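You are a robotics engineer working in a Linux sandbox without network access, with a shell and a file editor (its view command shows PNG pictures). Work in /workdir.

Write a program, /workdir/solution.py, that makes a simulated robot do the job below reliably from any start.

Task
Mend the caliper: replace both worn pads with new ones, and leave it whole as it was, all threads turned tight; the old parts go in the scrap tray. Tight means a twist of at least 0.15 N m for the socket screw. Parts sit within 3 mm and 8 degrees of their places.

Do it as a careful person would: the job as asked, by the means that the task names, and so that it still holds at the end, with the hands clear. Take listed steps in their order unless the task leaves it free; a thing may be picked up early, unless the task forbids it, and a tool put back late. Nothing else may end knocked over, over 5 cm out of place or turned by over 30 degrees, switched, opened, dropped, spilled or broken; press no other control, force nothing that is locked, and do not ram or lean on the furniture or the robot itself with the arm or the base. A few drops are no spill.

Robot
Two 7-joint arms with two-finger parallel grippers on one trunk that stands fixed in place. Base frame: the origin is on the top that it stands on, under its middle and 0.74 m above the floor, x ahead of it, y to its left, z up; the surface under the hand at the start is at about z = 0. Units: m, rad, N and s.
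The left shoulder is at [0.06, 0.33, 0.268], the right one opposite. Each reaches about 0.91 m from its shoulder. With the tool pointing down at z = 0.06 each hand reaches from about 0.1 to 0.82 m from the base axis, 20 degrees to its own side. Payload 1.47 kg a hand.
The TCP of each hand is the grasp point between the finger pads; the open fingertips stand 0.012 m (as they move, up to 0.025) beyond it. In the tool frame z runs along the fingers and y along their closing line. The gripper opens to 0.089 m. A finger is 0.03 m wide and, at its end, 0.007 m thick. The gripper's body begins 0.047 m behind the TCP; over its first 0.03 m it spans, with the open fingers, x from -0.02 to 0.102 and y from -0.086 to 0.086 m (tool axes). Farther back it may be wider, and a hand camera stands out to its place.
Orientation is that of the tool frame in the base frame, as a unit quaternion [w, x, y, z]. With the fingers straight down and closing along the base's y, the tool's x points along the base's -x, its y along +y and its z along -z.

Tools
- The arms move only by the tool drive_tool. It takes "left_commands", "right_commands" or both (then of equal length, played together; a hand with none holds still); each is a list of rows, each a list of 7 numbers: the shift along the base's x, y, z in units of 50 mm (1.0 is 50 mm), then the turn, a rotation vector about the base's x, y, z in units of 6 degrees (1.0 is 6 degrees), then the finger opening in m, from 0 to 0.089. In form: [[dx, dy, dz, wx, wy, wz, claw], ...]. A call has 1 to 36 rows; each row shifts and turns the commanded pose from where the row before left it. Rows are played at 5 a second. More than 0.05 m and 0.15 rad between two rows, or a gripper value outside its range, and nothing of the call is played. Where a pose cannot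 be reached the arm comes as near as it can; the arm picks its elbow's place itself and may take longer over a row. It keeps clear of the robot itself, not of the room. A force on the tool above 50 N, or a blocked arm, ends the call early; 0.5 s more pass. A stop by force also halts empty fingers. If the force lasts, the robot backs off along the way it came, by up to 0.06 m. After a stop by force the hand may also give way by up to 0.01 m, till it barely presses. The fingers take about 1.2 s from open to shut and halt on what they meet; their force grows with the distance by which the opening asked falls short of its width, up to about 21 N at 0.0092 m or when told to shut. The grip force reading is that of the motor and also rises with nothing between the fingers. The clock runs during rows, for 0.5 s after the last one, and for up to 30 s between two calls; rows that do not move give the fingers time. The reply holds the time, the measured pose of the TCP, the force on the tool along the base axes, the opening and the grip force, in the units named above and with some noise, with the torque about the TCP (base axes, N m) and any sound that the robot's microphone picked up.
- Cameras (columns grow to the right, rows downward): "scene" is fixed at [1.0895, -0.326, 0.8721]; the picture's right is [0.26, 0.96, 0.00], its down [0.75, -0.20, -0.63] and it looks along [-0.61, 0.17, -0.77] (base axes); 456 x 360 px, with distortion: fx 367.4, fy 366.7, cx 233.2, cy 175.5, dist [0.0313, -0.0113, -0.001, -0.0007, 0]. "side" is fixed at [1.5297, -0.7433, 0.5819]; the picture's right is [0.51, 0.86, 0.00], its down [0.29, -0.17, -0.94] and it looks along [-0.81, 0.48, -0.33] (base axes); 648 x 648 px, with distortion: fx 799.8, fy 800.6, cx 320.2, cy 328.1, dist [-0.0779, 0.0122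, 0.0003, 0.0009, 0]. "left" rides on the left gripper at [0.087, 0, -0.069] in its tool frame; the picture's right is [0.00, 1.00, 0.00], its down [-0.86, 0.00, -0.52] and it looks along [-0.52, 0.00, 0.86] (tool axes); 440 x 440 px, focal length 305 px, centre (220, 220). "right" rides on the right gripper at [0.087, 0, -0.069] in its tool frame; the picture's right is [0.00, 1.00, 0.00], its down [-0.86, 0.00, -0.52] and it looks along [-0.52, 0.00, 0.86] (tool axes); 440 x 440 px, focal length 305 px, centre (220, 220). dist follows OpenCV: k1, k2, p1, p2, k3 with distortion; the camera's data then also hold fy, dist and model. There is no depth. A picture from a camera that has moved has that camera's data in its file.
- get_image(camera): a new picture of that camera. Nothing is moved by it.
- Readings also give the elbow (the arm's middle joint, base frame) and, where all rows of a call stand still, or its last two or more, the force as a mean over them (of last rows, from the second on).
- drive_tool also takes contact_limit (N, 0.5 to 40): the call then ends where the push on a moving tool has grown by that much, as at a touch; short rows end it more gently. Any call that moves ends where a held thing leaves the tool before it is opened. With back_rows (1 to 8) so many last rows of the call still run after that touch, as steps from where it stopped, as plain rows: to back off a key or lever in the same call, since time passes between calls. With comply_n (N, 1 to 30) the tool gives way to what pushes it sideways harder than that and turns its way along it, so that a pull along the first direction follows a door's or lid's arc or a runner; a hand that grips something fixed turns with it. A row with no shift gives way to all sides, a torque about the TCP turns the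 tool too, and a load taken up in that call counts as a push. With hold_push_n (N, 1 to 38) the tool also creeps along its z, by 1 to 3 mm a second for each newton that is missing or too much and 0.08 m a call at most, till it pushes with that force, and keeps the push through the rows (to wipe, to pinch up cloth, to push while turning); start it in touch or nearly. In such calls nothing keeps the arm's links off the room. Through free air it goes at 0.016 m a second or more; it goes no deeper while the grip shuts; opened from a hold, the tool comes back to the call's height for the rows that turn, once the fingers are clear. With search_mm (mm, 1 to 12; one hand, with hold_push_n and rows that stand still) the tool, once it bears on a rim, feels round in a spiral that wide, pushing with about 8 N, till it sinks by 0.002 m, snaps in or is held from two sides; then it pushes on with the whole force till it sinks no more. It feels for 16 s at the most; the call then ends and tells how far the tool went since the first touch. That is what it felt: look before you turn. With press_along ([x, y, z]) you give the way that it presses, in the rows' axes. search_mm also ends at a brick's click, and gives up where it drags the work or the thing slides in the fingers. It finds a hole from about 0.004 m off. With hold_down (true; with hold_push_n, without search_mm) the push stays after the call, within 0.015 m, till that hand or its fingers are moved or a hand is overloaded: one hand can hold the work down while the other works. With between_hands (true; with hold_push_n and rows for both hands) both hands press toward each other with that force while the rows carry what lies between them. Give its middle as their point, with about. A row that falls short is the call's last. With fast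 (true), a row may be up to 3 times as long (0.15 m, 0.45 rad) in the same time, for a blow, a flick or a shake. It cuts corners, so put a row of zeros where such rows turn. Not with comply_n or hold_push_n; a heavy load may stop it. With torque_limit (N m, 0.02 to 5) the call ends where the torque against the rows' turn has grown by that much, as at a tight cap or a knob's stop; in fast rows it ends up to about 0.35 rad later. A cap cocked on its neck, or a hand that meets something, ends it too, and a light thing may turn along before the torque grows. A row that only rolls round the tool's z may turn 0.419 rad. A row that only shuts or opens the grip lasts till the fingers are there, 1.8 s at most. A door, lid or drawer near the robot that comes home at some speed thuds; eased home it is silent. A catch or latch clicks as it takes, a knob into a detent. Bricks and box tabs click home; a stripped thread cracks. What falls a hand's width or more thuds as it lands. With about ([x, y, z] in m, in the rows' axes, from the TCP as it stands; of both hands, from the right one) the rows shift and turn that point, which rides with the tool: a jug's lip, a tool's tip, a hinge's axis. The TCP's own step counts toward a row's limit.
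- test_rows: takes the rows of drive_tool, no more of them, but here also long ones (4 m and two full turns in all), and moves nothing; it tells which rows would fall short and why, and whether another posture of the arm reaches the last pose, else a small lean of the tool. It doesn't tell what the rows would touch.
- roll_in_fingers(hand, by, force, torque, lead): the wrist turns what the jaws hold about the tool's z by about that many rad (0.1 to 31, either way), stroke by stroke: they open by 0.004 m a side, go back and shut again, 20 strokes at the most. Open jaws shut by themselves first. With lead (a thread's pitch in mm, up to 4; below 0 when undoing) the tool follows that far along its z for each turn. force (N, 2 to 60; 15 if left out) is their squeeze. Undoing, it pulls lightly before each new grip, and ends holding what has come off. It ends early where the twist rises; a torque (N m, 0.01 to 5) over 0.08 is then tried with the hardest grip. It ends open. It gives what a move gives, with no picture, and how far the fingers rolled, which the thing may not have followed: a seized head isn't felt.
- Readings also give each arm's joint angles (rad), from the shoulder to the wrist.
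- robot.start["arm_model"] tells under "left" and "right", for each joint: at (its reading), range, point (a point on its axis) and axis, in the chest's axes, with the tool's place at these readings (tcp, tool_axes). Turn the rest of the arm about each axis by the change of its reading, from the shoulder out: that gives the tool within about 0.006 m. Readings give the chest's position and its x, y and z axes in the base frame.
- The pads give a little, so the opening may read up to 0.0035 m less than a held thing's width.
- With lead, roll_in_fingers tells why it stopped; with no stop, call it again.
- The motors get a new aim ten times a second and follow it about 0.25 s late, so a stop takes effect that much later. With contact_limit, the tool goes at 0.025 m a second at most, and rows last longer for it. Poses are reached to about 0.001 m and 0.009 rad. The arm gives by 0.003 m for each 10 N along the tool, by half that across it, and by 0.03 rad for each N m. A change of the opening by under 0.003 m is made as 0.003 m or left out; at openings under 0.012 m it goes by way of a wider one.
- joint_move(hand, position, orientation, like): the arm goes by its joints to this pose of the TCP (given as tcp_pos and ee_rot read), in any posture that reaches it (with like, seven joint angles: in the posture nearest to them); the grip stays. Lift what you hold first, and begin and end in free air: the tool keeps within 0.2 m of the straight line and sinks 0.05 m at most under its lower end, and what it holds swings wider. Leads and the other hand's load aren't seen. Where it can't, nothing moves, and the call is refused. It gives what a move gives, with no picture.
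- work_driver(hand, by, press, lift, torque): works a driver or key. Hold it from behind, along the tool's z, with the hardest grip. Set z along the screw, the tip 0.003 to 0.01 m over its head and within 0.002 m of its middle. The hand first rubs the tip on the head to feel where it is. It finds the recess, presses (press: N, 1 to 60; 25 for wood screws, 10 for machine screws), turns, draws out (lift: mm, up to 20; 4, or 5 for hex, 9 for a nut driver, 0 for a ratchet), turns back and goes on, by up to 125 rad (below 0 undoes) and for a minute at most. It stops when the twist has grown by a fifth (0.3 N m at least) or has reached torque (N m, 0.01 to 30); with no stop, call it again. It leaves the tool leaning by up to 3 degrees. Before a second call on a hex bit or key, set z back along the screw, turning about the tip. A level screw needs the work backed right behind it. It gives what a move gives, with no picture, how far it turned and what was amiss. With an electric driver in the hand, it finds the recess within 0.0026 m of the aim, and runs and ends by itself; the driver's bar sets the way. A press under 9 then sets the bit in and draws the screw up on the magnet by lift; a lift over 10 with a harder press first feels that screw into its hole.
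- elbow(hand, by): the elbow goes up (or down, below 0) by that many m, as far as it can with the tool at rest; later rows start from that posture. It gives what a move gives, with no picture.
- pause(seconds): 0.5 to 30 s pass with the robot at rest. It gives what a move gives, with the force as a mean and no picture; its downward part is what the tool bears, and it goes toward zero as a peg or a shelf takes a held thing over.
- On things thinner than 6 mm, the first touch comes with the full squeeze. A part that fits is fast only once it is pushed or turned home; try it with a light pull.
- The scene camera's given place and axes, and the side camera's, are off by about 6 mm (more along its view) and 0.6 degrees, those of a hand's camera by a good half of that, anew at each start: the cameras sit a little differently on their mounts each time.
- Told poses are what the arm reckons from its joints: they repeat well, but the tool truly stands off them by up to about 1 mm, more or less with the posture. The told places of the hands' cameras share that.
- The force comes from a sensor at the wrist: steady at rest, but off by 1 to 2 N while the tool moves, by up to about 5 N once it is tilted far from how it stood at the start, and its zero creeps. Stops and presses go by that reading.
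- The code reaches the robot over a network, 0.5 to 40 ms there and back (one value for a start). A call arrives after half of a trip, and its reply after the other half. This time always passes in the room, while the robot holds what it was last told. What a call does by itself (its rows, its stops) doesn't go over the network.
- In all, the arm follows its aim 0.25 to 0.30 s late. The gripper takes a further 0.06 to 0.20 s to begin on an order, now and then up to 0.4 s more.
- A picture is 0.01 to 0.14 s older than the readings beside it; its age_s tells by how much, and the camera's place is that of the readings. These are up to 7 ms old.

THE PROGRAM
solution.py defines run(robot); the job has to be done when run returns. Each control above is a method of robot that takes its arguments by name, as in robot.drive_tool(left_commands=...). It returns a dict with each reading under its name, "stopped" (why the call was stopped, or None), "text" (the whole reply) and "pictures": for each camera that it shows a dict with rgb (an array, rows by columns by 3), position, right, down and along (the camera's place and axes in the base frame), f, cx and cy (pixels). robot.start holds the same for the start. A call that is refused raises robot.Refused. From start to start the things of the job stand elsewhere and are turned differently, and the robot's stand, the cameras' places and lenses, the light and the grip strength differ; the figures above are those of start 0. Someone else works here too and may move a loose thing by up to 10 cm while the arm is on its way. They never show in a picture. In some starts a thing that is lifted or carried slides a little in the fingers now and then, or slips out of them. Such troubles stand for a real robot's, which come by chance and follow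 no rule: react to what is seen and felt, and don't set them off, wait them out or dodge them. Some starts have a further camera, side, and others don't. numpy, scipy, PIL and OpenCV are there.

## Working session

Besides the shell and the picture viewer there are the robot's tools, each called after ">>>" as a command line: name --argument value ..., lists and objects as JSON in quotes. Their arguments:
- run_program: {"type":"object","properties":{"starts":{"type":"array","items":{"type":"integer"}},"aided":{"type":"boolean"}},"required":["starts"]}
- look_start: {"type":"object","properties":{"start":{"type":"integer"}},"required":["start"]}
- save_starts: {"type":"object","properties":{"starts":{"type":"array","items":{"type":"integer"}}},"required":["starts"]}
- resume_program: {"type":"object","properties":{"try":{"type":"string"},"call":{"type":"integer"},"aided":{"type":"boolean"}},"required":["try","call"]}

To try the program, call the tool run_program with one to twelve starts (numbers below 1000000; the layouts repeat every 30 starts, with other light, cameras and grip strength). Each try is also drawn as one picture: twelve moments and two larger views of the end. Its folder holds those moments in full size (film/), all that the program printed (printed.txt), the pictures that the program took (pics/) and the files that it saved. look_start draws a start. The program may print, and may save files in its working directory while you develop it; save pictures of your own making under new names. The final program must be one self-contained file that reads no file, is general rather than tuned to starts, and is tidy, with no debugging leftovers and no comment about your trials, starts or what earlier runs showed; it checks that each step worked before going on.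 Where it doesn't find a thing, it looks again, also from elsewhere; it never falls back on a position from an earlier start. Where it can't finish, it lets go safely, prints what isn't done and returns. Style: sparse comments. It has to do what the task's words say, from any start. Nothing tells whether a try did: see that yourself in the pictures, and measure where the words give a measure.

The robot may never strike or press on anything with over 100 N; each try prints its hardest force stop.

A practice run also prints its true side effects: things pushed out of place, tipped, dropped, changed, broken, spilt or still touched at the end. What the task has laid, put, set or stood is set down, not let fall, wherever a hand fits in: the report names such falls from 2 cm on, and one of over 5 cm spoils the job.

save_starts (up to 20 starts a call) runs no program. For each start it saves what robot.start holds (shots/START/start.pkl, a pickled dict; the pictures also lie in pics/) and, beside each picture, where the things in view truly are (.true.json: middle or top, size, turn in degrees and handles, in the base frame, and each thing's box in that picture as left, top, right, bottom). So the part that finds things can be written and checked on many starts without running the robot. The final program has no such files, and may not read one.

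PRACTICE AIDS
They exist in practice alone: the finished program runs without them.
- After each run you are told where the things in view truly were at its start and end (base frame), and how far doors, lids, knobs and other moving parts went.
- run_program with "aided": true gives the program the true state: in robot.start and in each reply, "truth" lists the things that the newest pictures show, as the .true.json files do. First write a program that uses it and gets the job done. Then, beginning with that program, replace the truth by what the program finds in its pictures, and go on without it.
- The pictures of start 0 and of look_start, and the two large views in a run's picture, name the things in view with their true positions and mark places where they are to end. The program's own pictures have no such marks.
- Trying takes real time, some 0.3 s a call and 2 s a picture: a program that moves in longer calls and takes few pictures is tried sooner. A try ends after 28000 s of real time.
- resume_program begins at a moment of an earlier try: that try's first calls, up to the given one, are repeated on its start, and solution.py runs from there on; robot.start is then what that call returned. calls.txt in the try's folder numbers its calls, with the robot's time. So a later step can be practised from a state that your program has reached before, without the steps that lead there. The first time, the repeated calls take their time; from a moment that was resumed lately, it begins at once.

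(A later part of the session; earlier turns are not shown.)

```bash
cd /workdir && cat src/50_bench.py
```

```text
# ---------------------------------------------------------------- finding things and getting about

class Thing:
    def __init__(self, name, shape, T, base=None):
        self.name, self.shape, self.pose, self.base = name, shape, T, base
        self.lost = False
        self.seats = [(base, inv(base.pose) @ T)] if base else []

    def root(self):
        return self.base.root() if self.base else self


def filled(shape, part, seats):
    for T in seats:
        shape = shape.joined(part, T)
    return shape


# how each thing looks at the start: shape, then the tint, height and width of its boldest patch, and its symmetry
FIRST_LOOKS = {
    'caliper': (CALIPER.joined(filled(BAR, SCREW, SCREWS_IN_BAR), BAR_SEAT), 'red', 0.08, 0.16, 180),
    'leaflet': (LEAFLET, 'red', 0.1, 0.3, 360),
    'tray': (TRAY, 'orange', 0.01, 0.17, 90),
    'holder': (HOLDER.joined(KEY, KEY_IN_HOLDER), 'yellow', 0.092, 0.05, 360),
    'rack': (filled(RACK, NEW_PAD, PADS_IN_RACK), 'blue', 0.05, 0.09, 360),
}
CAMERA_IN_TOOL = pose((0.087, 0, -0.069), turn(Y * -0.545) @ turn(Z * np.pi / 2))


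class Bench:
    """What is known of the things on the bench, and the ways to look at them and to move among them."""

    def __init__(self, robot):
        self.robot = robot
        self.arms = [Arm(robot, side) for side in ('left', 'right')]
        self.things, self.far, self.near = {}, [], []
        self.held, self.hold, self.grasp = None, None, None

    def add(self, name, shape, T, base=None):
        self.things[name] = Thing(name, shape, base.pose @ T if base else T, base)
        return self.things[name]

    def shift(self, thing, T):
        """Gives a thing a new pose; what sits in it goes along."""
        for other in self.things.values():
            if other.base is thing:
                self.shift(other, T @ inv(thing.pose) @ other.pose)
        thing.pose = T

    def boxes(self, *skip):
        """The boxes of all things but those to skip, the held one where the hand has it."""
        if self.held:
            self.held.pose = self.arm.pose @ self.hold
        return [b for t in self.things.values() if t not in skip and not t.lost for b in placed(t.pose, t.shape.boxes)]

    def obstacles(self):
        leaflet = self.things.get('leaflet')
        wide = placed(leaflet.pose, leaflet.shape.boxes) if leaflet else [box(215, 1100, -900, 900, 0, 270)]
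        return self.boxes(self.held, leaflet) + grown(wide, 0.008) + [box(-500, 1500, -1200, 1200, -100, 0)]

    def room(self, postures, opening, loaded=False):
        """The least gap between the arm, in any of the postures, and what stands around it."""
        hand = hand_balls(opening)
        if loaded and self.held:
            load = at(self.hold, self.held.shape.edges[::3, :3])
            hand = np.vstack([hand, np.c_[load, np.full(len(load), 0.004)]])
        tools, links = zip(*map(self.arm.link_balls, postures))
        hands, links = np.vstack([balls_at(T, hand) for T in tools]), np.vstack(links)
        return min(clearance(np.vstack([hands, links]), self.obstacles() + ROBOT[:3]), clearance(hands, ROBOT[3:]))

    def stations(self, T, joints):
        """Poses over T, each with its posture, from which a swing may start or at which it may end."""
        found = [(0, T, joints)]
        inward = (self.arm.shoulder - T[:3, 3]) * [1, 1, 0]
        for rise in (0.04, 0.08, 0.13, 0.2):
            for pull in (0, 0.4, 0.8):
                A = pose(Z * rise + inward / norm(inward) * rise * pull) @ T
                posture = self.arm.posture(A, joints, 3.0)
                if posture is not None:
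                    found.append((rise, A, posture))
                    break
        return found

    def route(self, T, opening):
        """A way to T: the pose to rise to, then the pose and posture to swing to. None if there is no clear one."""
        arm = self.arm
        goal = arm.posture(T, roll=2.9)
        if goal is None or self.room([goal], opening) < -0.004:
            return None
        if np.abs(goal - arm.joints).max() < 0.3 and self.room(np.linspace(arm.joints, goal, 4)[1:], opening, True) > 0:
            return arm.aim, None, None
        best = np.clip(self.room([arm.joints, goal], opening, True), -0.015, 0) - 0.002, None
        ends = itertools.product(self.stations(arm.aim, arm.joints), self.stations(T, goal))
        for (_, A, first), (_, B, last) in sorted(ends, key=lambda pair: pair[0][0] + pair[1][0]):
            swing = np.linspace(first, last, 24)
            heights = [arm.chain(joints)[0][2, 3] for joints in swing]
            if min(heights) > min(A[2, 3], B[2, 3]) - 0.04:
                room = self.room(np.vstack([swing, (arm.joints + first) / 2, (last + goal) / 2]), opening, True)
                if room > best[0] + 0.001:
                    best = room, (A, B, last)
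                if room > 0.012:
                    break
        return best[1]

    def travel(self, T, claw=None, route=None):
        """Takes the hand to T through free air: straight if that is near, else up, across by the joints and down."""
        arm = self.arm
        route = route or self.route(T, max(arm.opening, claw or 0))
        if route is None:
            raise Trouble('there is no clear way for the arm')
        A, B, last = route
        if A is not arm.aim:
            arm.move(A)
            self.check_move()
        if B is not None:
            arm.jump(B, last)
            self.check_move()
        if B is not T or claw not in (None, arm.claw):
            arm.move(T, claw=claw)
            self.check_move()
        if norm(arm.pose[:3, 3] - T[:3, 3]) > 0.008:
            raise Trouble('the arm fell short of its place')

    def approach(self, T, by, claw=None):
        """Moves straight to T if that is close, else travels to the pose by first."""
        gap = gap_between(self.arm.aim, T)
        if norm(gap[:2]) > 0.04 or abs(gap[2]) > 0.07 or norm(gap[3:]) > 0.25:
            self.travel(by, claw)
        if norm(gap_between(self.arm.aim, T) / spread_of(1, 1, 1, 1, 1, 1)) > 1:
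            self.arm.move(T)
            self.check_move()

    def rise(self, height, step=0.035):
        """Takes the hand straight up to that height, if it is lower."""
        if height > self.arm.aim[2, 3]:
            self.arm.move(raised(self.arm.aim, height - self.arm.aim[2, 3]), step)
            self.check_move()

    def lose(self, part, reason):
        part.base, part.lost = None, True
        raise Trouble(f'the {part.name} {reason}')

    def check_hold(self):
        arm, part = self.arm, self.held
        if part and (arm.opening < max(self.grasp.width - 0.0045, MM) or 'left the tool' in (arm.stopped or '')):
            part.pose, self.held = arm.pose @ self.hold, None
            self.lose(part, 'has slipped out of the fingers')

    def check_move(self):
        self.check_hold()
        if self.arm.stopped:
            raise Trouble(f'the arm was stopped: {self.arm.stopped}')

    def look(self, target, distance, avoid=()):
        """A picture of a point from that distance, from a bearing unlike those of the views to avoid."""
        choices = []
        for yaw, tilt in itertools.product(rad(np.arange(0, 360, 30)), rad((0, 15, 30, -15))):
            T = flat(0, 0, yaw) @ DOWN @ spin(Y * tilt)
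            camera = T @ CAMERA_IN_TOOL
            T = pose(target - at(camera, np.array([0, -0.12, 1]) * distance)) @ T
            joints = self.arm.posture(T)
            if joints is not None:
                alike = sum(max(camera[:3, 0] @ view.camera[:3, 0], 0) for view in avoid)
                choices.append((0.3 * np.abs(joints - self.arm.joints).max() + abs(tilt - 0.3) + 2 * alike, T, joints))
        for _, T, joints in sorted(choices, key=lambda choice: choice[0]):
            route = self.room([joints], self.arm.opening, True) > 0.015 and self.route(T, self.arm.opening)
            if route:
                self.travel(T, route=route)
                return self.arm.view()
        return None

    def fixed_views(self):
        names = [name for name in self.robot.start['pictures'] if name not in ('left', 'right')]
        return [View(self.robot.get_image(camera=name)['pictures'][name]) for name in names]

    def guesses(self, name, views):
        """Poses on the bench that a thing may have, each with its score, the best first."""
        shape, tint, height, width, period = FIRST_LOOKS[name]
        step = max(0.009, width / 18)
        region = (self.things['caliper'].pose[:2, 3], 0.55) if self.things else ((0.6, 0), 0.8)
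        found = []
        for x, y in likely_spots(views, tint, height, width, *region):
            _, T = scan(shape, yawed(flat(x, y, 0), np.arange(0, period, 12)),
                        grid(X, Y, max(0.045, width * 0.45), step), views, blur=step)
            found.append(scan(shape, yawed(T, np.arange(-9, 10, 3)), grid(X, Y, 0.016, 0.004), views, blur=0.006))
        return sorted(found, key=lambda pair: -pair[0])

    def find_caliper(self):
        """Finds the caliper, picks the arm for it and parks the other one."""
        self.far = [View(picture) for picture in self.robot.start['pictures'].values()]
        for self.arm in self.arms:
            self.rise(0.42)
        score, T = self.guesses('caliper', self.far)[0]
        if score < 0.55:
            for self.arm in self.arms:
                self.far += filter(None, [self.look(np.array([0.45, self.arm.shoulder[1] * 0.8, 0]), 0.55)])
                self.park()
            self.far += self.fixed_views()
            score, T = self.guesses('caliper', self.far)[0]
        if score < 0.4:
            raise Trouble('the caliper is not to be seen')
        self.add('caliper', CALIPER, T)
        self.arm, worker = sorted(self.arms, key=lambda arm: -norm(arm.shoulder - T[:3, 3]))
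        self.park()
        self.arm = worker

    def overviews(self):
        """Yields the sets of views to search in: first those at hand, then more from round the caliper."""
        for k, (x, y) in enumerate(((0, 0), (0.27, 0), (-0.27, 0), (0, 0.27), (0, -0.27), (0.3, 0.25), (-0.3, -0.25))):
            if k >= len(self.near):
                self.near.append(self.look(at(self.things['caliper'].pose, (x, y, 0)), 0.55, [*filter(None, self.near)]))
                self.far += self.fixed_views() if k == 0 else []
            if k == len(self.near) - 1:
                yield [*filter(None, self.near)]
                yield [*filter(None, self.near)] + self.far

    def find_leaflet(self):
        for views in self.overviews():
            score, T = self.guesses('leaflet', views)[0]
            trace('leaflet', len(views), score, T[:2, 3], np.degrees(yaw_of(T)))
            if score > 0.6:
                return self.add('leaflet', LEAFLET, T)
        raise Trouble('the leaflet is not to be seen')

    def find(self, name):
        """Tries the likely places of a thing, each with a look from close by."""
        shape, tried = FIRST_LOOKS[name][0], []
        for views in self.overviews():
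            for score, T in self.guesses(name, views):
                if score < 0.5 or any(norm(T[:3, 3] - other) < 0.05 for other in tried):
                    continue
                tried.append(T[:3, 3])
                view = self.look(T[:3, 3], 0.33)
                if view:
                    _, T = search(shape, yawed(T, np.arange(0, 360, 10)), [view], 0.06, self.boxes())
                    fits = [sight(shape, way, view, STANDING, self.boxes()) for way in yawed(T, (0, 180))]
                    T, share = max(fits, key=lambda fit: fit[1])
                    trace('find', name, len(views), score, tried[-1], [round(float(f[1]), 2) for f in fits], T[:2, 3], np.degrees(yaw_of(T)))
                    if share > 0.55:
                        return self.add(name, shape, T)
        raise Trouble(f'the {name} is not to be seen')

    def park(self):
        side = np.sign(self.arm.shoulder[1])
        T = flat(0.2, side * 0.64, np.pi + side * 1.15, 0.45) @ DOWN
        if norm(self.arm.pose[:3, 3] - T[:3, 3]) > 0.2:
            self.arm.jump(T, self.arm.posture(T))
            self.check_move()

    def calibrate(self):
        """Finds how the hand camera sits on its mount, from views of the caliper all round."""
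        caliper, arm = self.things['caliper'], self.arm
        heading = np.arctan2(*(caliper.pose[:3, 3] - arm.shoulder)[1::-1])
        for height in (0.24, 0.22):
            way = 1 if arm.joints[6] * arm.axes[6, 2] > 0 else -1
            poses = [pose(caliper.pose[:3, 3]) @ flat(0, 0, heading) @ flat(0, y, np.pi + way * angle, height) @ DOWN
                     for y, angle in ((-0.04, 2.1), (0.04, 0.7), (-0.04, -0.7), (0.04, -2.1))]
            self.travel(poses[0])
            views = [arm.view()]
            for T in poses[1:]:
                steps = arm.roll(arm.aim, gap_between(arm.aim, T)[5])
                arm.play(steps + arm.leg(steps[-1][0], T) + [(T, arm.claw)])
                self.check_move()
                views.append(arm.view())
            result = mount_from(FIRST_LOOKS['caliper'][0], caliper.pose, views)
            if result:
                arm.mount, caliper.pose = result
                return
        raise Trouble('the hand camera could not be gauged')
```

```bash
cd /workdir && cat src/60_handling.py src/65_keeping.py
```

```text
# ---------------------------------------------------------------- picking and placing

Grip = namedtuple('Grip', 'tool point width claw cost')
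HOVER, NEAR = 0.09, 0.032
IN_PLACE = spread_of(1.5, 1.5, 0.4, 0.1, 0.1, 0.7)
FUMBLES = np.array([(0, 0, 0), (0, 0, 0), (1, 0, 0), (-1, 0, 0), (0, 1, 0), (0, -1, 0),
                    (1, 1, 0), (-1, -1, 0), (1, -1, 0), (-1, 1, 0)]) * 1.2 * MM


def grips(height, closing, width, depth, leans, cost=0.0):
    """Grips round a point on a part's z, closing along its 'x' or 'y', leaning about the closing line."""
    found = []
    for flip, lean in itertools.product((0, np.pi), sorted({s * rad(a) for a in leans for s in (-1, 1)})):
        tip = (depth - 4 * abs(np.sin(lean))) * MM
        tool = (flat(0, 0, flip + (closing == 'x') * np.pi / 2, height * MM) @ DOWN @ spin(Y * lean)
                @ pose((0.0108 * np.sin(lean), 0, tip - tip_at(width * MM))))
        found.append(Grip(tool, Z * height * MM, width * MM, (width + 9) * MM, cost + abs(lean) + 2 * lean ** 2))
    return found


PAD_GRIPS = grips(61, 'x', 30, 6.5, (0, 10, 20, 30, 45)) + grips(62, 'y', 5, 6.5, (0, 8, 15, 23, 32, 42), 0.6)
GRIPS = {
    BAR: grips(13, 'x', 24, 8, (0, 10, 20)),
    SPRING: grips(11, 'x', 35, 7, (0, 10, 20, 45)) + grips(12, 'y', 10.5, 6.5, (0, 10), 0.6),
    WORN_PAD: PAD_GRIPS,
    NEW_PAD: PAD_GRIPS,
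    KEY: grips(85, 'y', 18, 16, (0, 10, 20)),
}


def over(T, height):
    """The tool pose T drawn back upward, square to its closing line."""
    way = Z - T[:3, 1] * T[2, 1]
    return pose(way / norm(way) * height) @ T


class Handler(Bench):
    """Takes parts and sets them down, looking before each touch."""

    def locate(self, thing, view):
        """Finds a thing again in a fresh picture, and looks further if it has been moved. True if it had been."""
        before = thing.pose
        if thing.name == 'caliper':
            T, share = sight(thing.shape, before, view, IN_PLACE, self.boxes(thing))
            if share > 0.4:
                self.shift(thing, T)
            return False
        carried = [t for t in self.things.values() if t.base is thing and t.shape is not WORN_PAD]
        shape, others = thing.shape, self.boxes(thing, *carried)
        for part in carried:
            shape = shape.joined(part.shape, inv(before) @ part.pose)
        T, share = sight(shape, before, view, STANDING, others)
        trace('locate', thing.name, share, gap_between(before, T))
        views = [view]
        while share < 0.55:
            turns = np.arange(-40, 41, 8) if len(views) < 3 else np.arange(0, 360, 8)
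            _, T = search(shape, yawed(before, turns), views[-2:], 0.125, others)
            T, share = refine(shape, T, views[-1:], STANDING, others)
            trace('searched', thing.name, share, gap_between(before, T))
            if share < 0.55:
                self.rise(0.2)
                view = self.look(before[:3, 3], 0.33, views) if len(views) < 4 else None
                if view is None and thing.shape in GRIPS:
                    self.lose(thing, 'is not where it was')
                if view is None:
                    raise Trouble(f'the {thing.name} is not to be found')
                views.append(view)
        for twin in self.things.values():
            if twin is not thing and twin.shape is thing.shape and norm((twin.pose - T)[:3, 3]) < 0.01:
                twin.pose = before
        self.shift(thing, T)
        moved = gap_between(before, T)
        return norm(moved[:3]) > 0.025 or norm(moved[3:]) > 0.2

    def reaches(self, T, grip):
        """How awkward it is to come down to the tool pose T with this grip; None if that can't be done."""
        low = self.arm.posture(T) if T[2, 2] < -0.4 else None
        high = None if low is None else self.arm.posture(over(T, HOVER), low)
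        if high is None:
            return None
        balls = hand_balls(grip.claw)
        hands = np.vstack([balls_at(over(T, h), balls) for h in (0, 0.008, 0.02, 0.045, HOVER)])
        links = np.vstack([self.arm.link_balls(joints)[1] for joints in (low, high)])
        if min(clearance(np.vstack([hands, links]), self.obstacles() + ROBOT[:3]), clearance(hands, ROBOT[3:])) < 0:
            return None
        both = np.array([low, high])
        strains = [0.95 - both[:, 3].min(), 2 * (both[:, 3].max() - 2.75), np.abs(both[:, 4]).max() - 1,
                   -0.6 - both[:, 5].min(), -1.5 * (T[2, 0] + 0.2)]
        return 0.05 * low[6] ** 2 + np.maximum(strains, 0).sum()

    def plan(self, part, places, choice=None):
        """The best grip that suits the part where it is and at one of the places (cost, pose), with that place."""
        start, best = part.pose, (np.inf, None, None)
        choice = GRIPS[part.shape] if choice is None else choice
        starts = [(grip, 0 if part is self.held else self.reaches(start @ grip.tool, grip)) for grip in choice]
        pairs = [(grip.cost + effort + cost, grip, T) for grip, effort in starts if effort is not None
                 for cost, T in places]
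        for cost, grip, T in sorted(pairs, key=lambda pair: pair[0]):
            if cost >= best[0]:
                break
            cost += 0.5 * max((T @ grip.tool - grip.tool)[2, 2], 0)
            if cost < best[0]:
                part.pose = T
                effort = self.reaches(T @ grip.tool, grip)
                if effort is not None and cost + effort < best[0]:
                    best = cost + effort, grip, T
        part.pose = start
        return best[1:]

    def inspect(self, part, view):
        """Finds a part in a fresh picture. True if it is not where it was thought to be."""
        if part.base is None:
            return self.locate(part, view)
        if self.locate(part.root(), view):
            return True
        T, share = sight(part.shape, part.pose, view, spread_of(1.2, 1.2, 0.5, 1, 0.5, 1), self.boxes(part))
        trace('inspect', part.name, share, gap_between(part.pose, T))
        if share < 0.3:
            self.lose(part, 'is not in its place')
        if share > 0.45:
            part.pose = T
        return False

    def take(self, part, places, choice=None):
        """Picks a part up with a grip that suits one of the places, and gives that place."""
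        arm = self.arm
        for _ in range(5):
            grip, place = self.plan(part, places(), choice)
            if grip is None:
                raise Trouble(f'no grip suits the {part.name}')
            trace('take', part.name, grip.width, np.round(grip.tool[:3, 2], 2), place[:3, 3])
            self.travel(over(part.pose @ grip.tool, HOVER), grip.claw)
            for height in (HOVER,) if part.root().name == 'caliper' else (HOVER, NEAR):
                T = part.pose @ grip.tool
                if height < HOVER:
                    self.approach(over(T, height), over(T, HOVER), grip.claw)
                if self.inspect(part, arm.view()):
                    break
            else:
                if self.pinch(part.pose @ grip.tool, grip):
                    self.lift(part, grip)
                    return place
            self.rise(T[2, 3] + HOVER)
        self.lose(part, 'could not be gripped')

    def pinch(self, T, grip):
        """Comes down to the tool pose T and shuts the fingers. True if they then stand at the grip's width."""
        arm = self.arm
        self.approach(over(T, NEAR), over(T, HOVER), grip.claw)
        T = pose(arm.settle(over(T, NEAR), Z * 0.02, 0.6 * MM)) @ T
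        if arm.move(T, 0.004, contact_limit=7) and arm.grip(0) and -0.004 < arm.opening - grip.width < 0.002:
            return True
        trace('missed', arm.stopped, arm.opening)
        arm.grip(grip.claw)
        arm.move(over(T, NEAR))
        return False

    def lift(self, part, grip):
        arm = self.arm
        seen = inv(arm.pose) @ part.pose
        slide = gap_between(inv(grip.tool), seen)
        self.held, self.hold, self.grasp = part, nudged(inv(grip.tool), slide * [1, 0, 1, 0, 1, 0]), grip
        top = raised(arm.aim, HOVER)
        trace('gripped', arm.opening, slide, arm.force)
        if not arm.move(raised(arm.aim, 0.016), 0.004, contact_limit=16):
            trace('lift stopped', arm.stopped, arm.force)
            self.check_hold()
            self.release(part.base)
            raise Trouble(f'the {part.name} does not come free')
        part.base = None
        arm.move(top, 0.02)
        self.check_move()

    def gauge(self, view):
        """Looks whether the part has slid in the fingers, and if so how it lies now. True if it has swung far."""
        arm, part, point = self.arm, self.held, self.grasp.point
        T = arm.pose @ self.hold
        across = arm.pose[:3, 1]
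        along = np.cross(across, Z) / norm(np.cross(across, Z))
        axes = pose(at(T, point), np.c_[along, across, np.cross(along, across)])
        fitted, share = refine(part.shape, T, [view], spread_of(0.4, 0.3, 1.5, 0.4, 1, 0.4), axes=axes)
        for swing, enough in ((14, 0.7), (80, 0.55)):
            if share < enough:
                turns = [axes @ spin(Y * a) @ inv(axes) @ T for a in rad(np.arange(-swing, swing + 1, 2))]
                _, slid = scan(part.shape, turns, grid(along, Z, 0.0075, 0.75 * MM) - Z * 0.003, [view], blur=0.5 * MM)
                slid, better = refine(part.shape, slid, [view], spread_of(1.5, 0.5, 1.5, 0.7, 2, 0.7), axes=axes)
                trace('gauge wide', swing, share, better, gap_between(T, slid))
                if better > share + 0.08:
                    fitted, share = slid, better
        change = gap_between(inv(axes) @ T, inv(axes) @ fitted)
        swung = abs(change[4]) > 0.09
        # a part may sag or swing in the fingers, but it does not climb
        climbed = (at(fitted, point) - at(arm.pose @ inv(self.grasp.tool), point))[2] > 1.5 * MM and not swung
        trace('gauge', part.name, share, change, arm.opening, climbed)
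        if share > 0.4 and not climbed and (np.abs(change) > spread_of(1.5, 1.5, 1.5, 1.5, 1.2, 1.5)).any():
            trace('SLID')
            self.hold = inv(arm.pose) @ fitted
        return share > 0.4 and swung

    def tool_for(self, target):
        """The tool pose that brings the held part to target, if the arm has room there."""
        T = target @ inv(self.hold)
        joints = self.arm.posture(T, roll=2.9)
        if joints is None or self.room([joints], self.arm.opening) < -0.002:
            raise Trouble(f'there is no room to set the {self.held.name} down as it is held')
        return T

    def lower(self, target, entry):
        """Brings the held part down to target by feel, from entry above it. Gives how far short it stopped."""
        arm = self.arm
        T = self.tool_for(target)
        self.approach(raised(T, entry), raised(T, entry + 0.012))
        T = pose(arm.settle(raised(T, entry), self.hold[:3, 3], 0.45 * MM)) @ T
        marks = [(entry - 0.012, 0.0015), (0.006, 0.004), (-0.004, 0.001)] if entry > 0.025 else [(-0.004, 0.001)]
        steps, last = [], arm.aim
        for height, step in marks:
            steps += arm.leg(last, raised(T, height), step)
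            last = raised(T, height)
        arm.play(steps, contact_limit=5)
        self.check_hold()
        short = (arm.pose @ self.hold)[2, 3] - target[2, 3]
        trace('lowered', self.held.name, short, arm.stopped, arm.force, gap_between(target, arm.pose @ self.hold))
        return short

    def release(self, base):
        arm, part = self.arm, self.held
        part.pose, part.base, self.held = arm.pose @ self.hold, base, None
        arm.grip(self.grasp.claw)
        arm.play(arm.leg(arm.aim, raised(arm.aim, 0.02), 0.01) + arm.leg(raised(arm.aim, 0.02), raised(arm.aim, HOVER)))
        self.check_move()

    def put(self, base, place, entry, slack=3.5 * MM):
        """Sets the held part down at a place in base's frame, or on the bench if there is no base."""
        arm, part = self.arm, self.held
        part.seats += [(base, place)] if base else []
        for attempt, offset in enumerate(FUMBLES):
            for _ in range(3):
                self.travel(raised(self.tool_for(base.pose @ place if base else place), entry + 0.012))
                view = arm.view()
                swung = self.gauge(view)
                if base and base.shape is TRAY:
                    place, swung = pose(place[:3, 3], (inv(base.pose) @ arm.pose @ self.hold)[:3, :3]), False
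                if not swung and not (base and self.locate(base, view)):
                    break
            target = (base.pose @ place if base else place) @ pose(offset)
            if self.lower(target, entry) < slack:
                if part.shape is not KEY or attempt > 2 or not self.locate(base, arm.view()):
                    return self.release(base)
            self.rise((target @ inv(self.hold))[2, 3] + entry + 0.012, 0.01)
        raise Trouble(f'the {part.name} does not go into its place')

# ---------------------------------------------------------------- parts that have gone astray

# pairs of faces to pinch: their middle (mm), the axis across them, their distance (mm) and a cost
PAD_FACES = [((0, 0, 61), 0, 30, 0.2), ((0, 0, 61), 1, 5, 0.5), ((0, 0, 34), 2, 68, 0),
             ((-33, 0, 26), 2, 52, 0.5), ((33, 0, 26), 2, 52, 0.5)]
FACES = {
    NEW_PAD: PAD_FACES + [((0, 9, 40), 0, 84, 0)],
    WORN_PAD: PAD_FACES,
    KEY: [((0, 0, 85), 0, 70, 0), ((0, 0, 85), 1, 18, 0), ((0, 0, 85), 2, 20, 0.3)],
    SPRING: [((0, 0, 11), 0, 35, 0), ((0, 0, 12), 1, 10.5, 0.3), ((0, 0, 0.4), 0, 80, 0.3)],
    BAR: [((0, 0, 10), 0, 24, 0)],
}
# the ways to lie, as degrees about x from upright, those nearest to upright first
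RESTS = {NEW_PAD: (-90, 90), WORN_PAD: (-90, 90), KEY: (86,), SPRING: (0, 90, 180), BAR: (0, 90, 180)}


class Keeper(Handler):
    """Finds parts that were dropped or knocked, and gives each part a safe place."""

    def free_places(self, part, angle=0):
        """Places on the bench in the midst of the other things and clear of them, each with a cost."""
        centre, cell = self.things['caliper'].pose[:3, 3] * [1, 1, 0], 0.005

        def cells(points):
            return np.clip((points - centre)[..., :2] / cell + 150, 0, 299).astype(np.int32)

        prints = [cells(at(B, CORNERS * half)) for B, half in self.boxes(part)]
        free = cv2.fillConvexPoly(np.zeros((300, 300), np.uint8), cv2.convexHull(np.vstack(prints)), 1)
        free = cv2.dilate(free, np.ones((7, 7)))
        for corners in prints + [cells(at(B, CORNERS * half)) for B, half in ROBOT]:
            cv2.fillConvexPoly(free, cv2.convexHull(corners), 0)
        gaps = cv2.distanceTransform(free, cv2.DIST_L2, 5) * cell
        spots, places = centre + grid(X, Y, 0.4, 0.02), []
        for swing in rad(np.arange(-180, 180, 30)):
            T = flat(0, 0, yaw_of(part.pose) + swing) @ part.shape.lying(angle)
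            under = cells(spots[:, None] + at(T, part.shape.edges[::4, :3]))
            gap = gaps[under[..., 1], under[..., 0]].min(1)
            costs = norm(spots - centre, axis=1) + 12 * np.maximum(0.05 - gap, 0) + 0.05 * abs(swing)
            places += [(costs[k], pose(spots[k]) @ T) for k in np.argsort(costs)[:25] if gap[k] > 0.015]
        return places

    def tray_places(self, tilts):
        """Ways to rest a pad on its lower edge in the tray, tilted so far that it lies down gently."""
        tray = self.things['tray']
        others = [at(t.pose, t.shape.middle) for t in self.things.values() if t.base is tray]
        places = []
        for quarter, face, tilt, back in itertools.product(range(4), (0, 1), tilts, (-0.068, -0.034, 0)):
            foot = tray.pose @ flat(0, 0, quarter * np.pi / 2, 0.004) @ pose((0, back, 0))
            middle = at(foot, Y * 0.034)
            stacked = any(norm((middle - other)[:2]) < 0.062 for other in others)
            T = foot @ pose(Z * (0.003 + 0.003 * (1 - face) + 0.01 * stacked)) @ spin(X * -rad(tilt))
            cost = max(56 - tilt, 0) / 40 + 0.5 * stacked + 0.4 * (back == -0.034)
            places.append((cost, T @ flat(0, 0, face * np.pi)))
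        return places

    def homes(self, part):
        """Where a part may wait: the thing that takes it (None for the bench), and the places there."""
        if part.shape is WORN_PAD:
            return self.things['tray'], self.tray_places((90, 75, 56, 40, 20))
        if part.shape is KEY:
            holder = self.things['holder']
            return holder, [(0, T) for T in yawed(holder.pose @ KEY_IN_HOLDER, (0, 180))]
        if part.shape is NEW_PAD:
            rack = self.things['rack']
            slots = [T @ seat for T in yawed(rack.pose, (0, 180)) for seat in PADS_IN_RACK]
            others = [t.pose[:3, 3] for t in self.things.values() if t.shape is NEW_PAD and t is not part]
            return rack, [(0, T) for T in slots if all(norm(T[:3, 3] - other) > 0.025 for other in others)]
        return None, self.free_places(part)

    def stops(self, part):
        """Places on the bench to lay a part down and grip it anew."""
        return [(cost + 4 + 2 * k, T) for k, angle in enumerate(RESTS[part.shape]) if angle
                for cost, T in self.free_places(part, angle)[::5]]

    def bring_home(self, part):
        """Sets the held part down where it may wait or, if the grip does not allow that, lays it on the bench."""
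        base, homes = self.homes(part)
        grip = [self.grasp._replace(tool=inv(self.hold))]
        place = self.plan(part, homes, grip)[1]
        if place is not None:
            return self.put(base, inv(base.pose) @ place if base else place, 0.037, 0.008)
        place = self.plan(part, self.stops(part), grip)[1]
        if place is None:
            raise Trouble(f'there is no room to set the {part.name} down')
        self.put(None, place, 0.02, 0.008)

    def pinches(self, part):
        """Grips for a part however it lies: on each pair of its faces, as deep as the fingers get there."""
        found, obstacles = [], self.obstacles()
        for point, axis, width, cost in FACES[part.shape]:
            point, width = np.array(point) * MM, width * MM
            claw = min(width + 0.009, OPEN)
            balls = hand_balls(claw)
            for way, lean, aside in itertools.product((1, -1), rad((0, -30, 30, -45, 45, -60, 60)), (0, -4, 4)):
                y = way * part.pose[:3, axis]
                if abs(y[2]) > 0.65:
                    break
                x = np.cross(y, -Z) / norm(np.cross(y, -Z))
                square = pose(at(part.pose, point), np.c_[x, y, np.cross(x, y)])
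                for depth in (8, 6, 4.5, 3, 2, 1):
                    corner = square @ pose((aside * MM, 0, depth * MM)) @ spin(Y * lean)
                    if clearance(balls_at(corner @ pose((0.015 * np.sign(lean), 0, -tip_at(claw))), balls), obstacles) > 0:
                        tool = inv(part.pose) @ corner @ pose((0.015 * np.sign(lean), 0, -tip_at(width)))
                        effort = cost + 0.08 * (8 - depth) + 0.03 * abs(aside) + 0.3 * abs(lean)
                        found.append(Grip(tool, point, width, claw, effort))
                        break
        return found

    def ground(self, points):
        """How high the known things reach over each point."""
        boxes = self.boxes(self.things['leaflet'])
        local, halves = in_boxes(boxes, points)
        tops = np.array([B[2, 3] + np.abs(B[2, :3]) @ half for B, half in boxes])
        return ((np.abs(local[:, :2]) < halves[:, :2]).all(1) * tops[:, None]).max(0)

    def spot(self, part, centre, views):
        """The best fit of a part in one of its seats or lying near centre: score, edge share, pose and base."""
        shape, others = part.shape, self.boxes()
        twins = [b for t in self.things.values() if t.shape is shape and not t.lost for b in placed(t.pose, shape.boxes)]
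        views = [view.without(grown(twins, MM)) for view in views]
        bare = [view.without(grown(others, 2 * MM)) for view in views]
        shifts = grid(X, Y, 0.15, 0.006)
        shifts[:, 2] = self.ground(centre + shifts)
        starts = [scan(shape, [part.pose], np.outer(np.arange(0, 0.2, 0.003), -Z), views, blur=4 * MM)]
        for angle, (some, pictures) in itertools.product(RESTS[shape], ((shifts[:, 2] == 0, bare), (shifts[:, 2] > 0, views))):
            if some.any():
                poses = [T @ shape.lying(angle) for T in yawed(pose(centre), np.arange(0, 360, 12))]
                starts.append(scan(shape, poses, shifts[some], pictures, blur=4 * MM))
        fits = [(*climb(shape, T, views, others), None) for _, T in starts]
        for base, seat in part.seats:
            T, share = refine(shape, base.pose @ seat, views, spread_of(1.5, 1.5, 0.7, 2, 0.7, 1.5), others)
            fits.append((scan(shape, [T], np.zeros((1, 3)), views, others, MM)[0] + 0.1, share, T, base))
        trace('spot', part.name, [round(float(s), 2) for s, _ in starts], [(round(float(f[0]), 2), round(float(f[1]), 2)) for f in fits])
        return max(fits, key=lambda fit: fit[0] + fit[1])

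    def hunt(self, part):
        """Looks for a lost part from several sides, first where it was last and then all round."""
        last = at(part.pose, part.shape.middle) * [1, 1, 0]
        self.arm.grip(OPEN)
        for x, y in ((0, 0), (0.18, 0), (-0.18, 0), (0, 0.18), (0, -0.18), (0, 0)):
            centre, views = last + (x, y, 0), []
            for _ in range(3):
                views += filter(None, [self.look(centre + Z * 0.03, 0.3, views)])
            if len(views) > 1:
                score, share, T, base = self.spot(part, centre, views)
                trace('hunt', part.name, score, share, base and base.name, at(T, part.shape.middle), np.round(T[:3, :3].T, 2).tolist())
                if share > 0.5 and score > 0.4:
                    part.pose, part.base, part.lost = T, base, False
                    return
        raise Trouble(f'the {part.name} is lost')

    def recover(self):
        """Sets down what the hand holds, finds what is lost and stands up what has fallen over."""
        self.rise(0.2, 0.01)
        tray = self.things['tray']
        for part in sorted(self.things.values(), key=lambda part: part is not self.held):
            if part.lost:
                self.hunt(part)
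                if part.shape is WORN_PAD and np.abs(at(inv(tray.pose) @ part.pose, part.shape.middle)).max() < 0.07:
                    part.base = tray
            for _ in range(4):
                if part is not self.held:
                    if part.base or upright(part.pose):
                        break
                    self.take(part, lambda: self.homes(part)[1] + self.stops(part), self.pinches(part))
                    self.gauge(self.arm.view())
                self.bring_home(part)
```

```bash
cd /workdir && cat src/70_screws.py src/80_job.py; cat ed.py; cat mock.py | head -90
```

```text
# ---------------------------------------------------------------- screws

PITCH, THREAD, SOCKET = 1.25 * MM, 7.3 * MM, 4.3 * MM
HEAD_TOP, BAR_TOP = 0.128, 0.1285
TIGHT = 0.35


class Fitter(Keeper):
    """Turns the screws with the key, stroke by stroke, and follows them by the depth of its tip."""

    def head(self, end):
        """The top of a screw's head when it is home."""
        return at(self.things['caliper'].pose, (0, end * 0.058, HEAD_TOP))

    def sweep(self, head, hold):
        """The widest range of the key's yaw, in whole sixths of a turn, that the arm can follow over a head."""
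        step, good = rad(5), []
        for yaw in np.arange(72) * step:
            postures = [self.arm.posture(flat(*head[:2], yaw, head[2] + h) @ inv(hold), roll=2.73) for h in (0, 0.03)]
            good.append(all(p is not None for p in postures) and self.room(postures[:1], 0.018) > 0.008)
        count, first = max((len(list(itertools.takewhile(bool, good[k:] + good[:k]))), k) for k in range(72))
        middle, half = (first + (count - 1) / 2) * step, np.clip((count - 1) // 12, 0, 5) * np.pi / 6
        return middle - half, middle + half

    def take_key(self):
        if self.held:
            return
        key, heads = self.things['key'], [self.head(end) for end in (-1, 1)]
        choice = []
        for grip in sorted(GRIPS[KEY], key=lambda grip: grip.cost):
            if all(grip.cost <= other.cost for other in choice) and self.reaches(key.pose @ grip.tool, grip) is not None:
                span = min(np.ptp(self.sweep(head, inv(grip.tool))) for head in heads)
                choice += [grip._replace(cost=grip.cost + max(4 - span, 0))] * int(span > 1)
        if not choice:
            raise Trouble('the key cannot be worked on the screws')
        self.take(key, lambda: [(0, key.pose)], choice)

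    def return_key(self):
        key, holder = self.things['key'], self.things['holder']
        if key.base is not holder:
            self.take_key()
            self.bring_home(key)

    def key_at(self, point, yaw):
        return flat(*point[:2], yaw, point[2]) @ inv(self.hold)

    def tip(self, tool):
        return at(tool, self.hold[:3, 3])

    def key_yaw(self, near):
        return near + wrap(yaw_of(self.arm.aim @ self.hold) - near)

    def arc(self, point, start, end, step=0.41):
        """Steps that turn the key on its tip; they may be long only as far as the hand just rolls."""
        tool = inv(self.hold)
        step = min(step, max(0.14, 1 / max(norm(tool[:2, 3]) / (0.9 * MM), norm(tool[:2, 2]) / 0.08, 1)))
        count = max(int(np.ceil(abs(end - start) / step)), 1)
        return [(self.key_at(point, yaw), 0) for yaw in np.linspace(start, end, count + 1)[1:]]

    def press(self, steps, **options):
        """Plays steps while the key is pushed down."""
        arm = self.arm
        done = arm.play(steps, hold_push_n=5, press_along=[0, 0, -1], **options)
        arm.aim = raised(arm.aim, arm.pose[2, 3] - arm.aim[2, 3] - done * 1.5 * MM)
        self.check_hold()

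    def hop(self, point, height):
        """Lifts the key's tip to height and takes it over to point."""
        arm = self.arm
        way = [arm.aim, raised(arm.aim, max(height - self.tip(arm.aim)[2], 0))]
        way += [self.key_at(np.r_[point[:2], z], self.key_yaw(0)) for z in (height, point[2])]
        arm.play([step for A, B in zip(way, way[1:]) for step in arm.leg(A, B) * 2])
        self.check_move()

    def feel(self, point, gap):
        """Touches down on a point from gap above it. Gives how much higher the tip came to rest."""
        self.hop(point + Z * gap, HEAD_TOP + 0.017)
        self.press([(self.arm.aim, 0)] * 8)
        trace('felt', self.tip(self.arm.pose)[2] - point[2], self.arm.force)
        return self.tip(self.arm.pose)[2] - point[2]

    def feel_screw(self, end):
        """Feels the key's length on the bar and then the rim of a screw's head. Gives how far that stands out."""
        arm, caliper = self.arm, self.things['caliper']
        longer = self.feel(at(caliper.pose, (0, end * 0.026, BAR_TOP)), 0.005)
        self.hold = inv(arm.pose) @ raised(arm.pose @ self.hold, -longer)
        return self.feel(at(caliper.pose, (0, end * 0.0525, HEAD_TOP)), THREAD + 0.006)

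    def aim_key(self, end, first, last):
        """Brings the key over the bar near a screw and sights the key and the caliper."""
        arm, caliper = self.arm, self.things['caliper']
        spot = at(caliper.pose, (0, end * 0.026, BAR_TOP + 0.022))
        yaw = next((yaw for yaw in np.linspace(first, last, 20)
                    if arm.posture(self.key_at(spot + Z * 0.008, yaw), roll=2.75) is not None), first)
        self.travel(self.key_at(spot, yaw))
        view = arm.view()
        self.gauge(view)
        self.locate(caliper, view)

    def draw_key(self, height):
        """Draws the key up till its tip is at height, working it loose if it binds."""
        arm = self.arm
        for wiggle in (0.05, -0.1, 0.1, -0.1, 0):
            if arm.move(raised(arm.aim, max(height - self.tip(arm.aim)[2], 0)), 0.004, contact_limit=10):
                return
            trace('BINDS', arm.force, arm.moment, self.tip(arm.pose))
            self.check_hold()
            arm.play(self.arc(self.tip(arm.aim) - Z * MM, self.key_yaw(0), self.key_yaw(0) + wiggle) * 2)
        raise Trouble('the key is stuck in a screw')

    def stroke(self, head, rise, start, end, step=0.41, **options):
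        """Sets the key into a head that stands at rise and turns it. Gives the rise that its tip then tells."""
        arm = self.arm
        over = head + Z * (rise + 0.0035)
        self.draw_key(max(over[2], self.tip(arm.pose)[2] + 0.003))
        trace('  drawn', (self.tip(arm.pose) - head) * 1000, arm.force)
        back = self.arc(self.tip(arm.aim), self.key_yaw((start + end) / 2), start)
        arm.play(back + arm.leg(back[-1][0], self.key_at(over, start)))
        self.check_move()
        self.press([(arm.aim, 0)] * 3 + self.arc(over, start, end, step), **options)
        trace('stroke', (self.tip(arm.pose) - head) * 1000 + [0, 0, 4.3], arm.force, arm.moment, arm.joints[[2, 6]], arm.stopped)
        return self.tip(arm.pose)[2] - head[2] + SOCKET

    def tighten(self, head, end):
        """Goes on turning a seated screw in small steps. True once the twist is well over what is asked."""
        arm = self.arm
        yaw, twist = self.key_yaw(end + 2.6), 0
        while twist < TIGHT and yaw > end - 0.1:
            steps = self.arc(np.r_[head[:2], self.tip(arm.aim)[2]], yaw, yaw - 0.1, 0.05)
            self.press(steps + steps[-1:] * 2)
            twist, yaw = arm.moment[2], yaw - 0.1
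            trace('tighten', twist, self.tip(arm.pose)[2] - head[2] + SOCKET)
        for _ in range(8):
            if arm.moment[2] > 0.08:
                arm.play(self.arc(self.tip(arm.aim), yaw, yaw + 0.04) * 2)
                yaw += 0.04
                trace('eased', arm.moment)
        return twist >= TIGHT

    def run_out(self, head, rise, first, last):
        """Undoes a screw till it must be free, or till the key misses. True in the first case."""
        gain = (last - first) / (2 * np.pi) * PITCH
        for _ in range(int(1.5 * THREAD / gain) + 3):
            told = self.stroke(head, min(rise, THREAD), first, last)
            if not -0.002 < told - min(rise + gain, THREAD) < 0.0027:
                break
            rise = min(told, rise + gain) if told < THREAD - 0.6 * MM else rise + gain
            if rise > THREAD + 0.6 * PITCH:
                return True
        return False

    def run_in(self, head, rise, first, last):
        """Does a screw up till it is tight, or till the key misses or the screw won't go on. True if tight."""
        gain, idle = (first - last) / (2 * np.pi) * PITCH, 0
        while idle < 2 * PITCH:
            near = rise - idle < gain + 0.6 * MM
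            told = self.stroke(head, rise, first, last, 0.14 if near else 0.41, torque_limit=0.15)
            if not -0.002 - gain < told - rise < 0.0027:
                break
            idle, rise = (0, told) if told < rise - 0.3 * MM else (idle + gain, rise)
            if self.arm.stopped and (rise - idle > 0.002 or self.tighten(head, last)):
                return rise - idle <= 0.002
        return False

    def work_screw(self, end, undo):
        """Turns a screw out till it is free of its thread, or in till it is tight."""
        done = False
        self.take_key()
        for attempt, offset in enumerate(FUMBLES * 1.3):
            slide = gap_between(inv(self.grasp.tool), self.hold)
            if not done and (attempt % 3 == 2 or slide[2] > 0.006 or abs(slide[4]) > 0.06):
                self.return_key()
                self.take_key()
            first, last = self.sweep(self.head(end), self.hold)[::1 if undo else -1]
            self.aim_key(end, *((last, first) if done else (first, last)))
            rise = self.feel_screw(end)
            if done and (rise > THREAD - 0.8 * MM if undo else rise < 0.8 * MM):
                return self.draw_key(HEAD_TOP + 0.025)
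            done = (self.run_out if undo else self.run_in)(self.head(end) + offset, rise, first, last)
            self.draw_key(HEAD_TOP + 0.023)
        raise Trouble('a screw could not be turned ' + ('out' if undo else 'tight'))

# ---------------------------------------------------------------- the job

class Job(Fitter):
    def prepare(self):
        self.things, self.near = {}, []
        self.find_caliper()
        self.find_leaflet()
        self.calibrate()
        caliper = self.things['caliper']
        self.add('bar', BAR, BAR_SEAT, caliper)
        _, holder, rack = (self.find(name) for name in ('tray', 'holder', 'rack'))
        rack.shape, holder.shape = RACK, HOLDER
        self.add('key', KEY, KEY_IN_HOLDER, holder)
        for k in (0, 1):
            self.add(f'new pad {k + 1}', NEW_PAD, PADS_IN_RACK[k], rack)
            self.add(f'worn pad {k + 1}', WORN_PAD, PAD_SEATS[k], caliper)
            self.add(f'spring {k + 1}', SPRING, SPRING_SEATS[k], caliper)

    def set_aside(self, name):
        part = self.things[name]
        if part.base or part.pose[2, 3] > 0.01:
            self.put(None, self.take(part, lambda: self.free_places(part)), 0.02, 0.008)

    def scrap(self, name):
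        pad, tray = self.things[name], self.things['tray']
        if pad.base is tray:
            return
        place = self.take(pad, lambda: self.tray_places((56, 46, 36, 20)), [g for g in PAD_GRIPS if g.width > 0.02])
        self.put(tray, inv(tray.pose) @ place, 0.045, 0.03)
        foot = pad.pose[:3, 3] * [1, 1, 0] + Z * 0.009
        pad.pose = pose(foot, turn(np.cross(pad.pose[:3, 2], -Z) * np.arcsin(pad.pose[2, 2])) @ pad.pose[:3, :3])
        view = self.look(tray.pose[:3, 3], 0.33)
        if view and self.locate(tray, view):
            self.lose(pad, 'may have missed the tray')

    def fit(self, name, seats, entry):
        """Puts a part into one of the seats, which are given in the caliper's frame."""
        part, caliper = self.things[name], self.things['caliper']
        for _ in range(3):
            place = self.take(part, lambda: [(0, caliper.pose @ seat) for seat in seats])
            seat = min(seats, key=lambda seat: norm(gap_between(caliper.pose @ seat, place)))
            self.put(caliper, seat, entry)
            self.inspect(part, self.arm.view())
            miss = gap_between(seat, inv(caliper.pose) @ part.pose)
            trace('fitted', name, miss)
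            if norm(miss[:3]) < 2.6 * MM and norm(miss[3:]) < rad(6):
                return
        raise Trouble(f'the {name} does not sit right')

    def fit_pad(self, k):
        pad, caliper = self.things[f'new pad {k + 1}'], self.things['caliper']
        taken = [t.pose[:3, 3] for t in self.things.values() if t.shape is NEW_PAD and t is not pad]
        seats = [seat @ pose(Y * -0.4 * MM) for seat in PAD_SEATS
                 if all(norm(at(caliper.pose, seat[:3, 3]) - other) > 0.02 for other in taken)]
        self.fit(pad.name, seats, 0.054)

    def fit_spring(self, k):
        caliper = self.things['caliper']
        pad = min((inv(caliper.pose) @ t.pose for t in self.things.values() if t.shape is NEW_PAD),
                  key=lambda T: norm(T[:3, 3] - SPRING_SEATS[k][:3, 3]))
        x, y, _ = at(pad, Z * 0.06)
        seat = SPRING_SEATS[k].copy()
        seat[:2, 3] = x, (y + seat[1, 3]) / 2
        self.fit(f'spring {k + 1}', [seat, seat @ spin(Z * np.pi)], 0.022)

    def steps(self):
        both = (0, 1)
        return ([(f'undo screw {k + 1}', partial(self.work_screw, 2 * k - 1, True)) for k in both]
                + [('put the key down', self.return_key), ('take off the bar', partial(self.set_aside, 'bar'))]
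                + [(f'take off spring {k + 1}', partial(self.set_aside, f'spring {k + 1}')) for k in both]
                + [(f'scrap worn pad {k + 1}', partial(self.scrap, f'worn pad {k + 1}')) for k in both]
                + [(f'fit new pad {k + 1}', partial(self.fit_pad, k)) for k in both]
                + [(f'fit spring {k + 1}', partial(self.fit_spring, k)) for k in both]
                + [('fit the bar', partial(self.fit, 'bar', [BAR_SEAT, BAR_SEAT @ spin(Z * np.pi)], 0.017))]
                + [(f'tighten screw {k + 1}', partial(self.work_screw, 2 * k - 1, False)) for k in both]
                + [('put the key back', self.return_key)])

    def attempt(self, step):
        """Does a step. Where it fails, puts things in order and tries again."""
        for tries_left in range(4, -1, -1):
            try:
                if tries_left < 4 and 'key' in self.things:
                    self.recover()
                return step()
            except (Trouble, self.robot.Refused) as trouble:
                trace('TROUBLE', trouble)
                if not tries_left:
                    raise

    def withdraw(self):
        """Sets down what the hand still holds and takes the hand up, clear of the work."""
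        arm = self.arm
        with suppress(Trouble, self.robot.Refused):
            if self.held:
                self.rise(0.2, 0.01)
                self.bring_home(self.held)
        if self.held:
            arm.move(raised(arm.aim, -arm.aim[2, 3]), 0.01, contact_limit=5)
            arm.grip(self.grasp.claw)
        arm.move(raised(arm.aim, max(0.24 - arm.aim[2, 3], 0)), 0.02)


def run(robot):
    job = Job(robot)
    steps = [('find the things', job.prepare)] + job.steps()
    for k, (_, step) in enumerate(steps):
        try:
            job.attempt(step)
        except (Trouble, robot.Refused) as trouble:
            print(f'Stopped: {trouble}. Not done: {", ".join(name for name, _ in steps[k:])}.')
            break
    else:
        print('Both pads are replaced and both screws are tight.')
    job.withdraw()
def sub(p,old,new):
    p='src/'+p if not p.startswith('./') else p
    s=open(p).read(); assert s.count(old)==1,(p,s.count(old),old); open(p,'w').write(s.replace(old,new))
def between(p,a,b,new):
    p='src/'+p; s=open(p).read(); i=s.index(a); j=s.index(b,i) if b else len(s); open(p,'w').write(s[:i]+new+s[j:])
# kinematic mock: checks planning on every layout
from lib import *
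import t2, sys
class Fake:
    def __init__(s,st): s.start=st
LOG=[]
import lib
def trace(*a): pass
lib.trace=trace
def m_play(self,steps,**o):
    for T,claw in steps:
        q=self.posture(T,self.joints,3.05)
        if q is None and T[2,3]<.3: LOG.append('unreach %s'%np.round(T[:3,3],3))
        elif q is not None:
            if np.abs(q-self.joints).max()>0.7: LOG.append('jointjump %s'%np.round(q-self.joints,1))
            self.joints=q
        self.aim=self.pose=T; self.claw=claw; self.opening=max(claw,JOB.want) if claw==0 else claw
    self.stopped=None; self.t=getattr(self,'t',0)+len(steps)*.2+.5
    return True
def m_jump(self,T,q): self.aim=self.pose=T; self.joints=q; self.t=getattr(self,'t',0)+3
Arm.play,Arm.jump,Arm.view=m_play,m_jump,lambda s:None
class M(Job):
    want=0
    def inspect(s,*a): return False
    def locate(s,*a): return False
    def gauge(s,*a,**k): pass
    def plan(s,part,places,choice=None):
        g,T=Job.plan(s,part,places,choice)
        if g:
            s.want=g.width
            LOG.append('%s w%.0f lean%.0f->%.0f tilt%.0f'%(part.name.replace(' ',''),g.width*1000,np.degrees(np.arccos(-g.tool[2,2])),np.degrees(np.arccos(-(T@g.tool)[2,2])),np.degrees(np.arccos(min(T[2,2],1)))))
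        return g,T
    def feel(s,*a): Job.feel(s,*a); return 0
    def lower(s,target,entry):
        s.arm.move(target@inv(s.hold)); return 0
    def work_screw(s,end,undo):
        s.take_key(); a,b=s.sweep(s.head(end),s.hold)[::1 if undo else -1]
        if undo: LOG.append('sweep %.0f'%np.degrees(b-a))
        s.aim_key(end,a,b); s.feel_screw(end)
        s.stroke(s.head(end),0,a,b);s.stroke(s.head(end),.007,a,b); s.arm.move(raised(s.arm.aim,.03))
    def find_caliper(s):
        s.add('caliper',CALIPER,s.true['caliper'])
        for arm in s.arms: arm.move(raised(arm.aim,max(.42-arm.aim[2,3],0)))
        s.arm,w=sorted(s.arms,key=lambda a:-norm(a.shoulder-s.true['caliper'][:3,3])); s.park(); s.arm=w
    def find_leaflet(s): s.add('leaflet',LEAFLET,s.true['leaflet'])
    def find(s,k):
        n=[]; Arm.view=lambda a:n.append(1); s.look(s.true[k][:3,3],.33); Arm.view=lambda a:None
        if not n: LOG.append('NOLOOK '+k)
        return s.add(k,FIRST_LOOKS[k][0],s.true[k])
    def calibrate(s): s.travel(pose(s.true['caliper'][:3,3])@flat(0,0,np.pi,.24)@DOWN)
def draw(job,tag):
    im=np.full((420,420,3),255,np.uint8); c=job.things['caliper'].pose[:3,3]
    px=lambda P:np.c_[210-(P[:,1]-c[1])*350,210-(P[:,0]-c[0])*350].astype(np.int32)
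    for t in job.things.values():
        for B,h in placed(t.pose,t.shape.boxes): cv2.polylines(im,[cv2.convexHull(px(at(B,CORNERS*h)))],True,(200,0,0) if t.name[:3] in('bar','spr','wor') else (0,0,0))
    for B,h in ROBOT: cv2.polylines(im,[cv2.convexHull(px(at(B,CORNERS*h)))],True,(0,0,255))
    cv2.putText(im,str(tag),(3,14),0,.5,(0,120,0)); return im
ims=[]; ALL=[t2.truth(s)[1] for s in range(30)]
MI=np.diag([1.,-1,1,1]); ALL+=[{k:MI@T@(MI if k=='holder' else np.diag([-1.,1,1,1])) for k,T in o.items()} for o in ALL]
for s in (map(int,sys.argv[1:]) if sys.argv[1:] else range(30)):
    d,o=t2.truth(s)
    if 'caliper' not in o: print(s,'no caliper'); continue
    for k in set(FIRST_LOOKS)-set(o):
        def dist(o2): return sum(norm(o2[n][:3,3]-o[n][:3,3]) for n in o)/len(o) if all(n in o2 for n in o) and k in o2 else 9
        o2=min(ALL,key=dist); o[k]=pose(o['caliper'][:3,3]-o2['caliper'][:3,3])@o2[k]; print(' (guessed %s %.2f)'%(k,dist(o2)),end='')
    JOB=job=M(Fake(d)); job.true=o; LOG.clear(); t0=time.time()
    try:
        job.prepare()
        for name,f in job.steps():
            if name=='fit new pad 1': ims.append(draw(job,s))
            f()
        res='OK'
    except Trouble as e:
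        ims.append(draw(job,'%d fail'%s))
        if len(sys.argv)==2: raise
        res='FAIL at %s: %s'%(name,e)
    print(s,res,'%.0fs cpu'%(time.time()-t0),'|'.join(LOG),flush=True)
if ims: sheet(ims,'v/mock.png',min(5,len(ims)))
```

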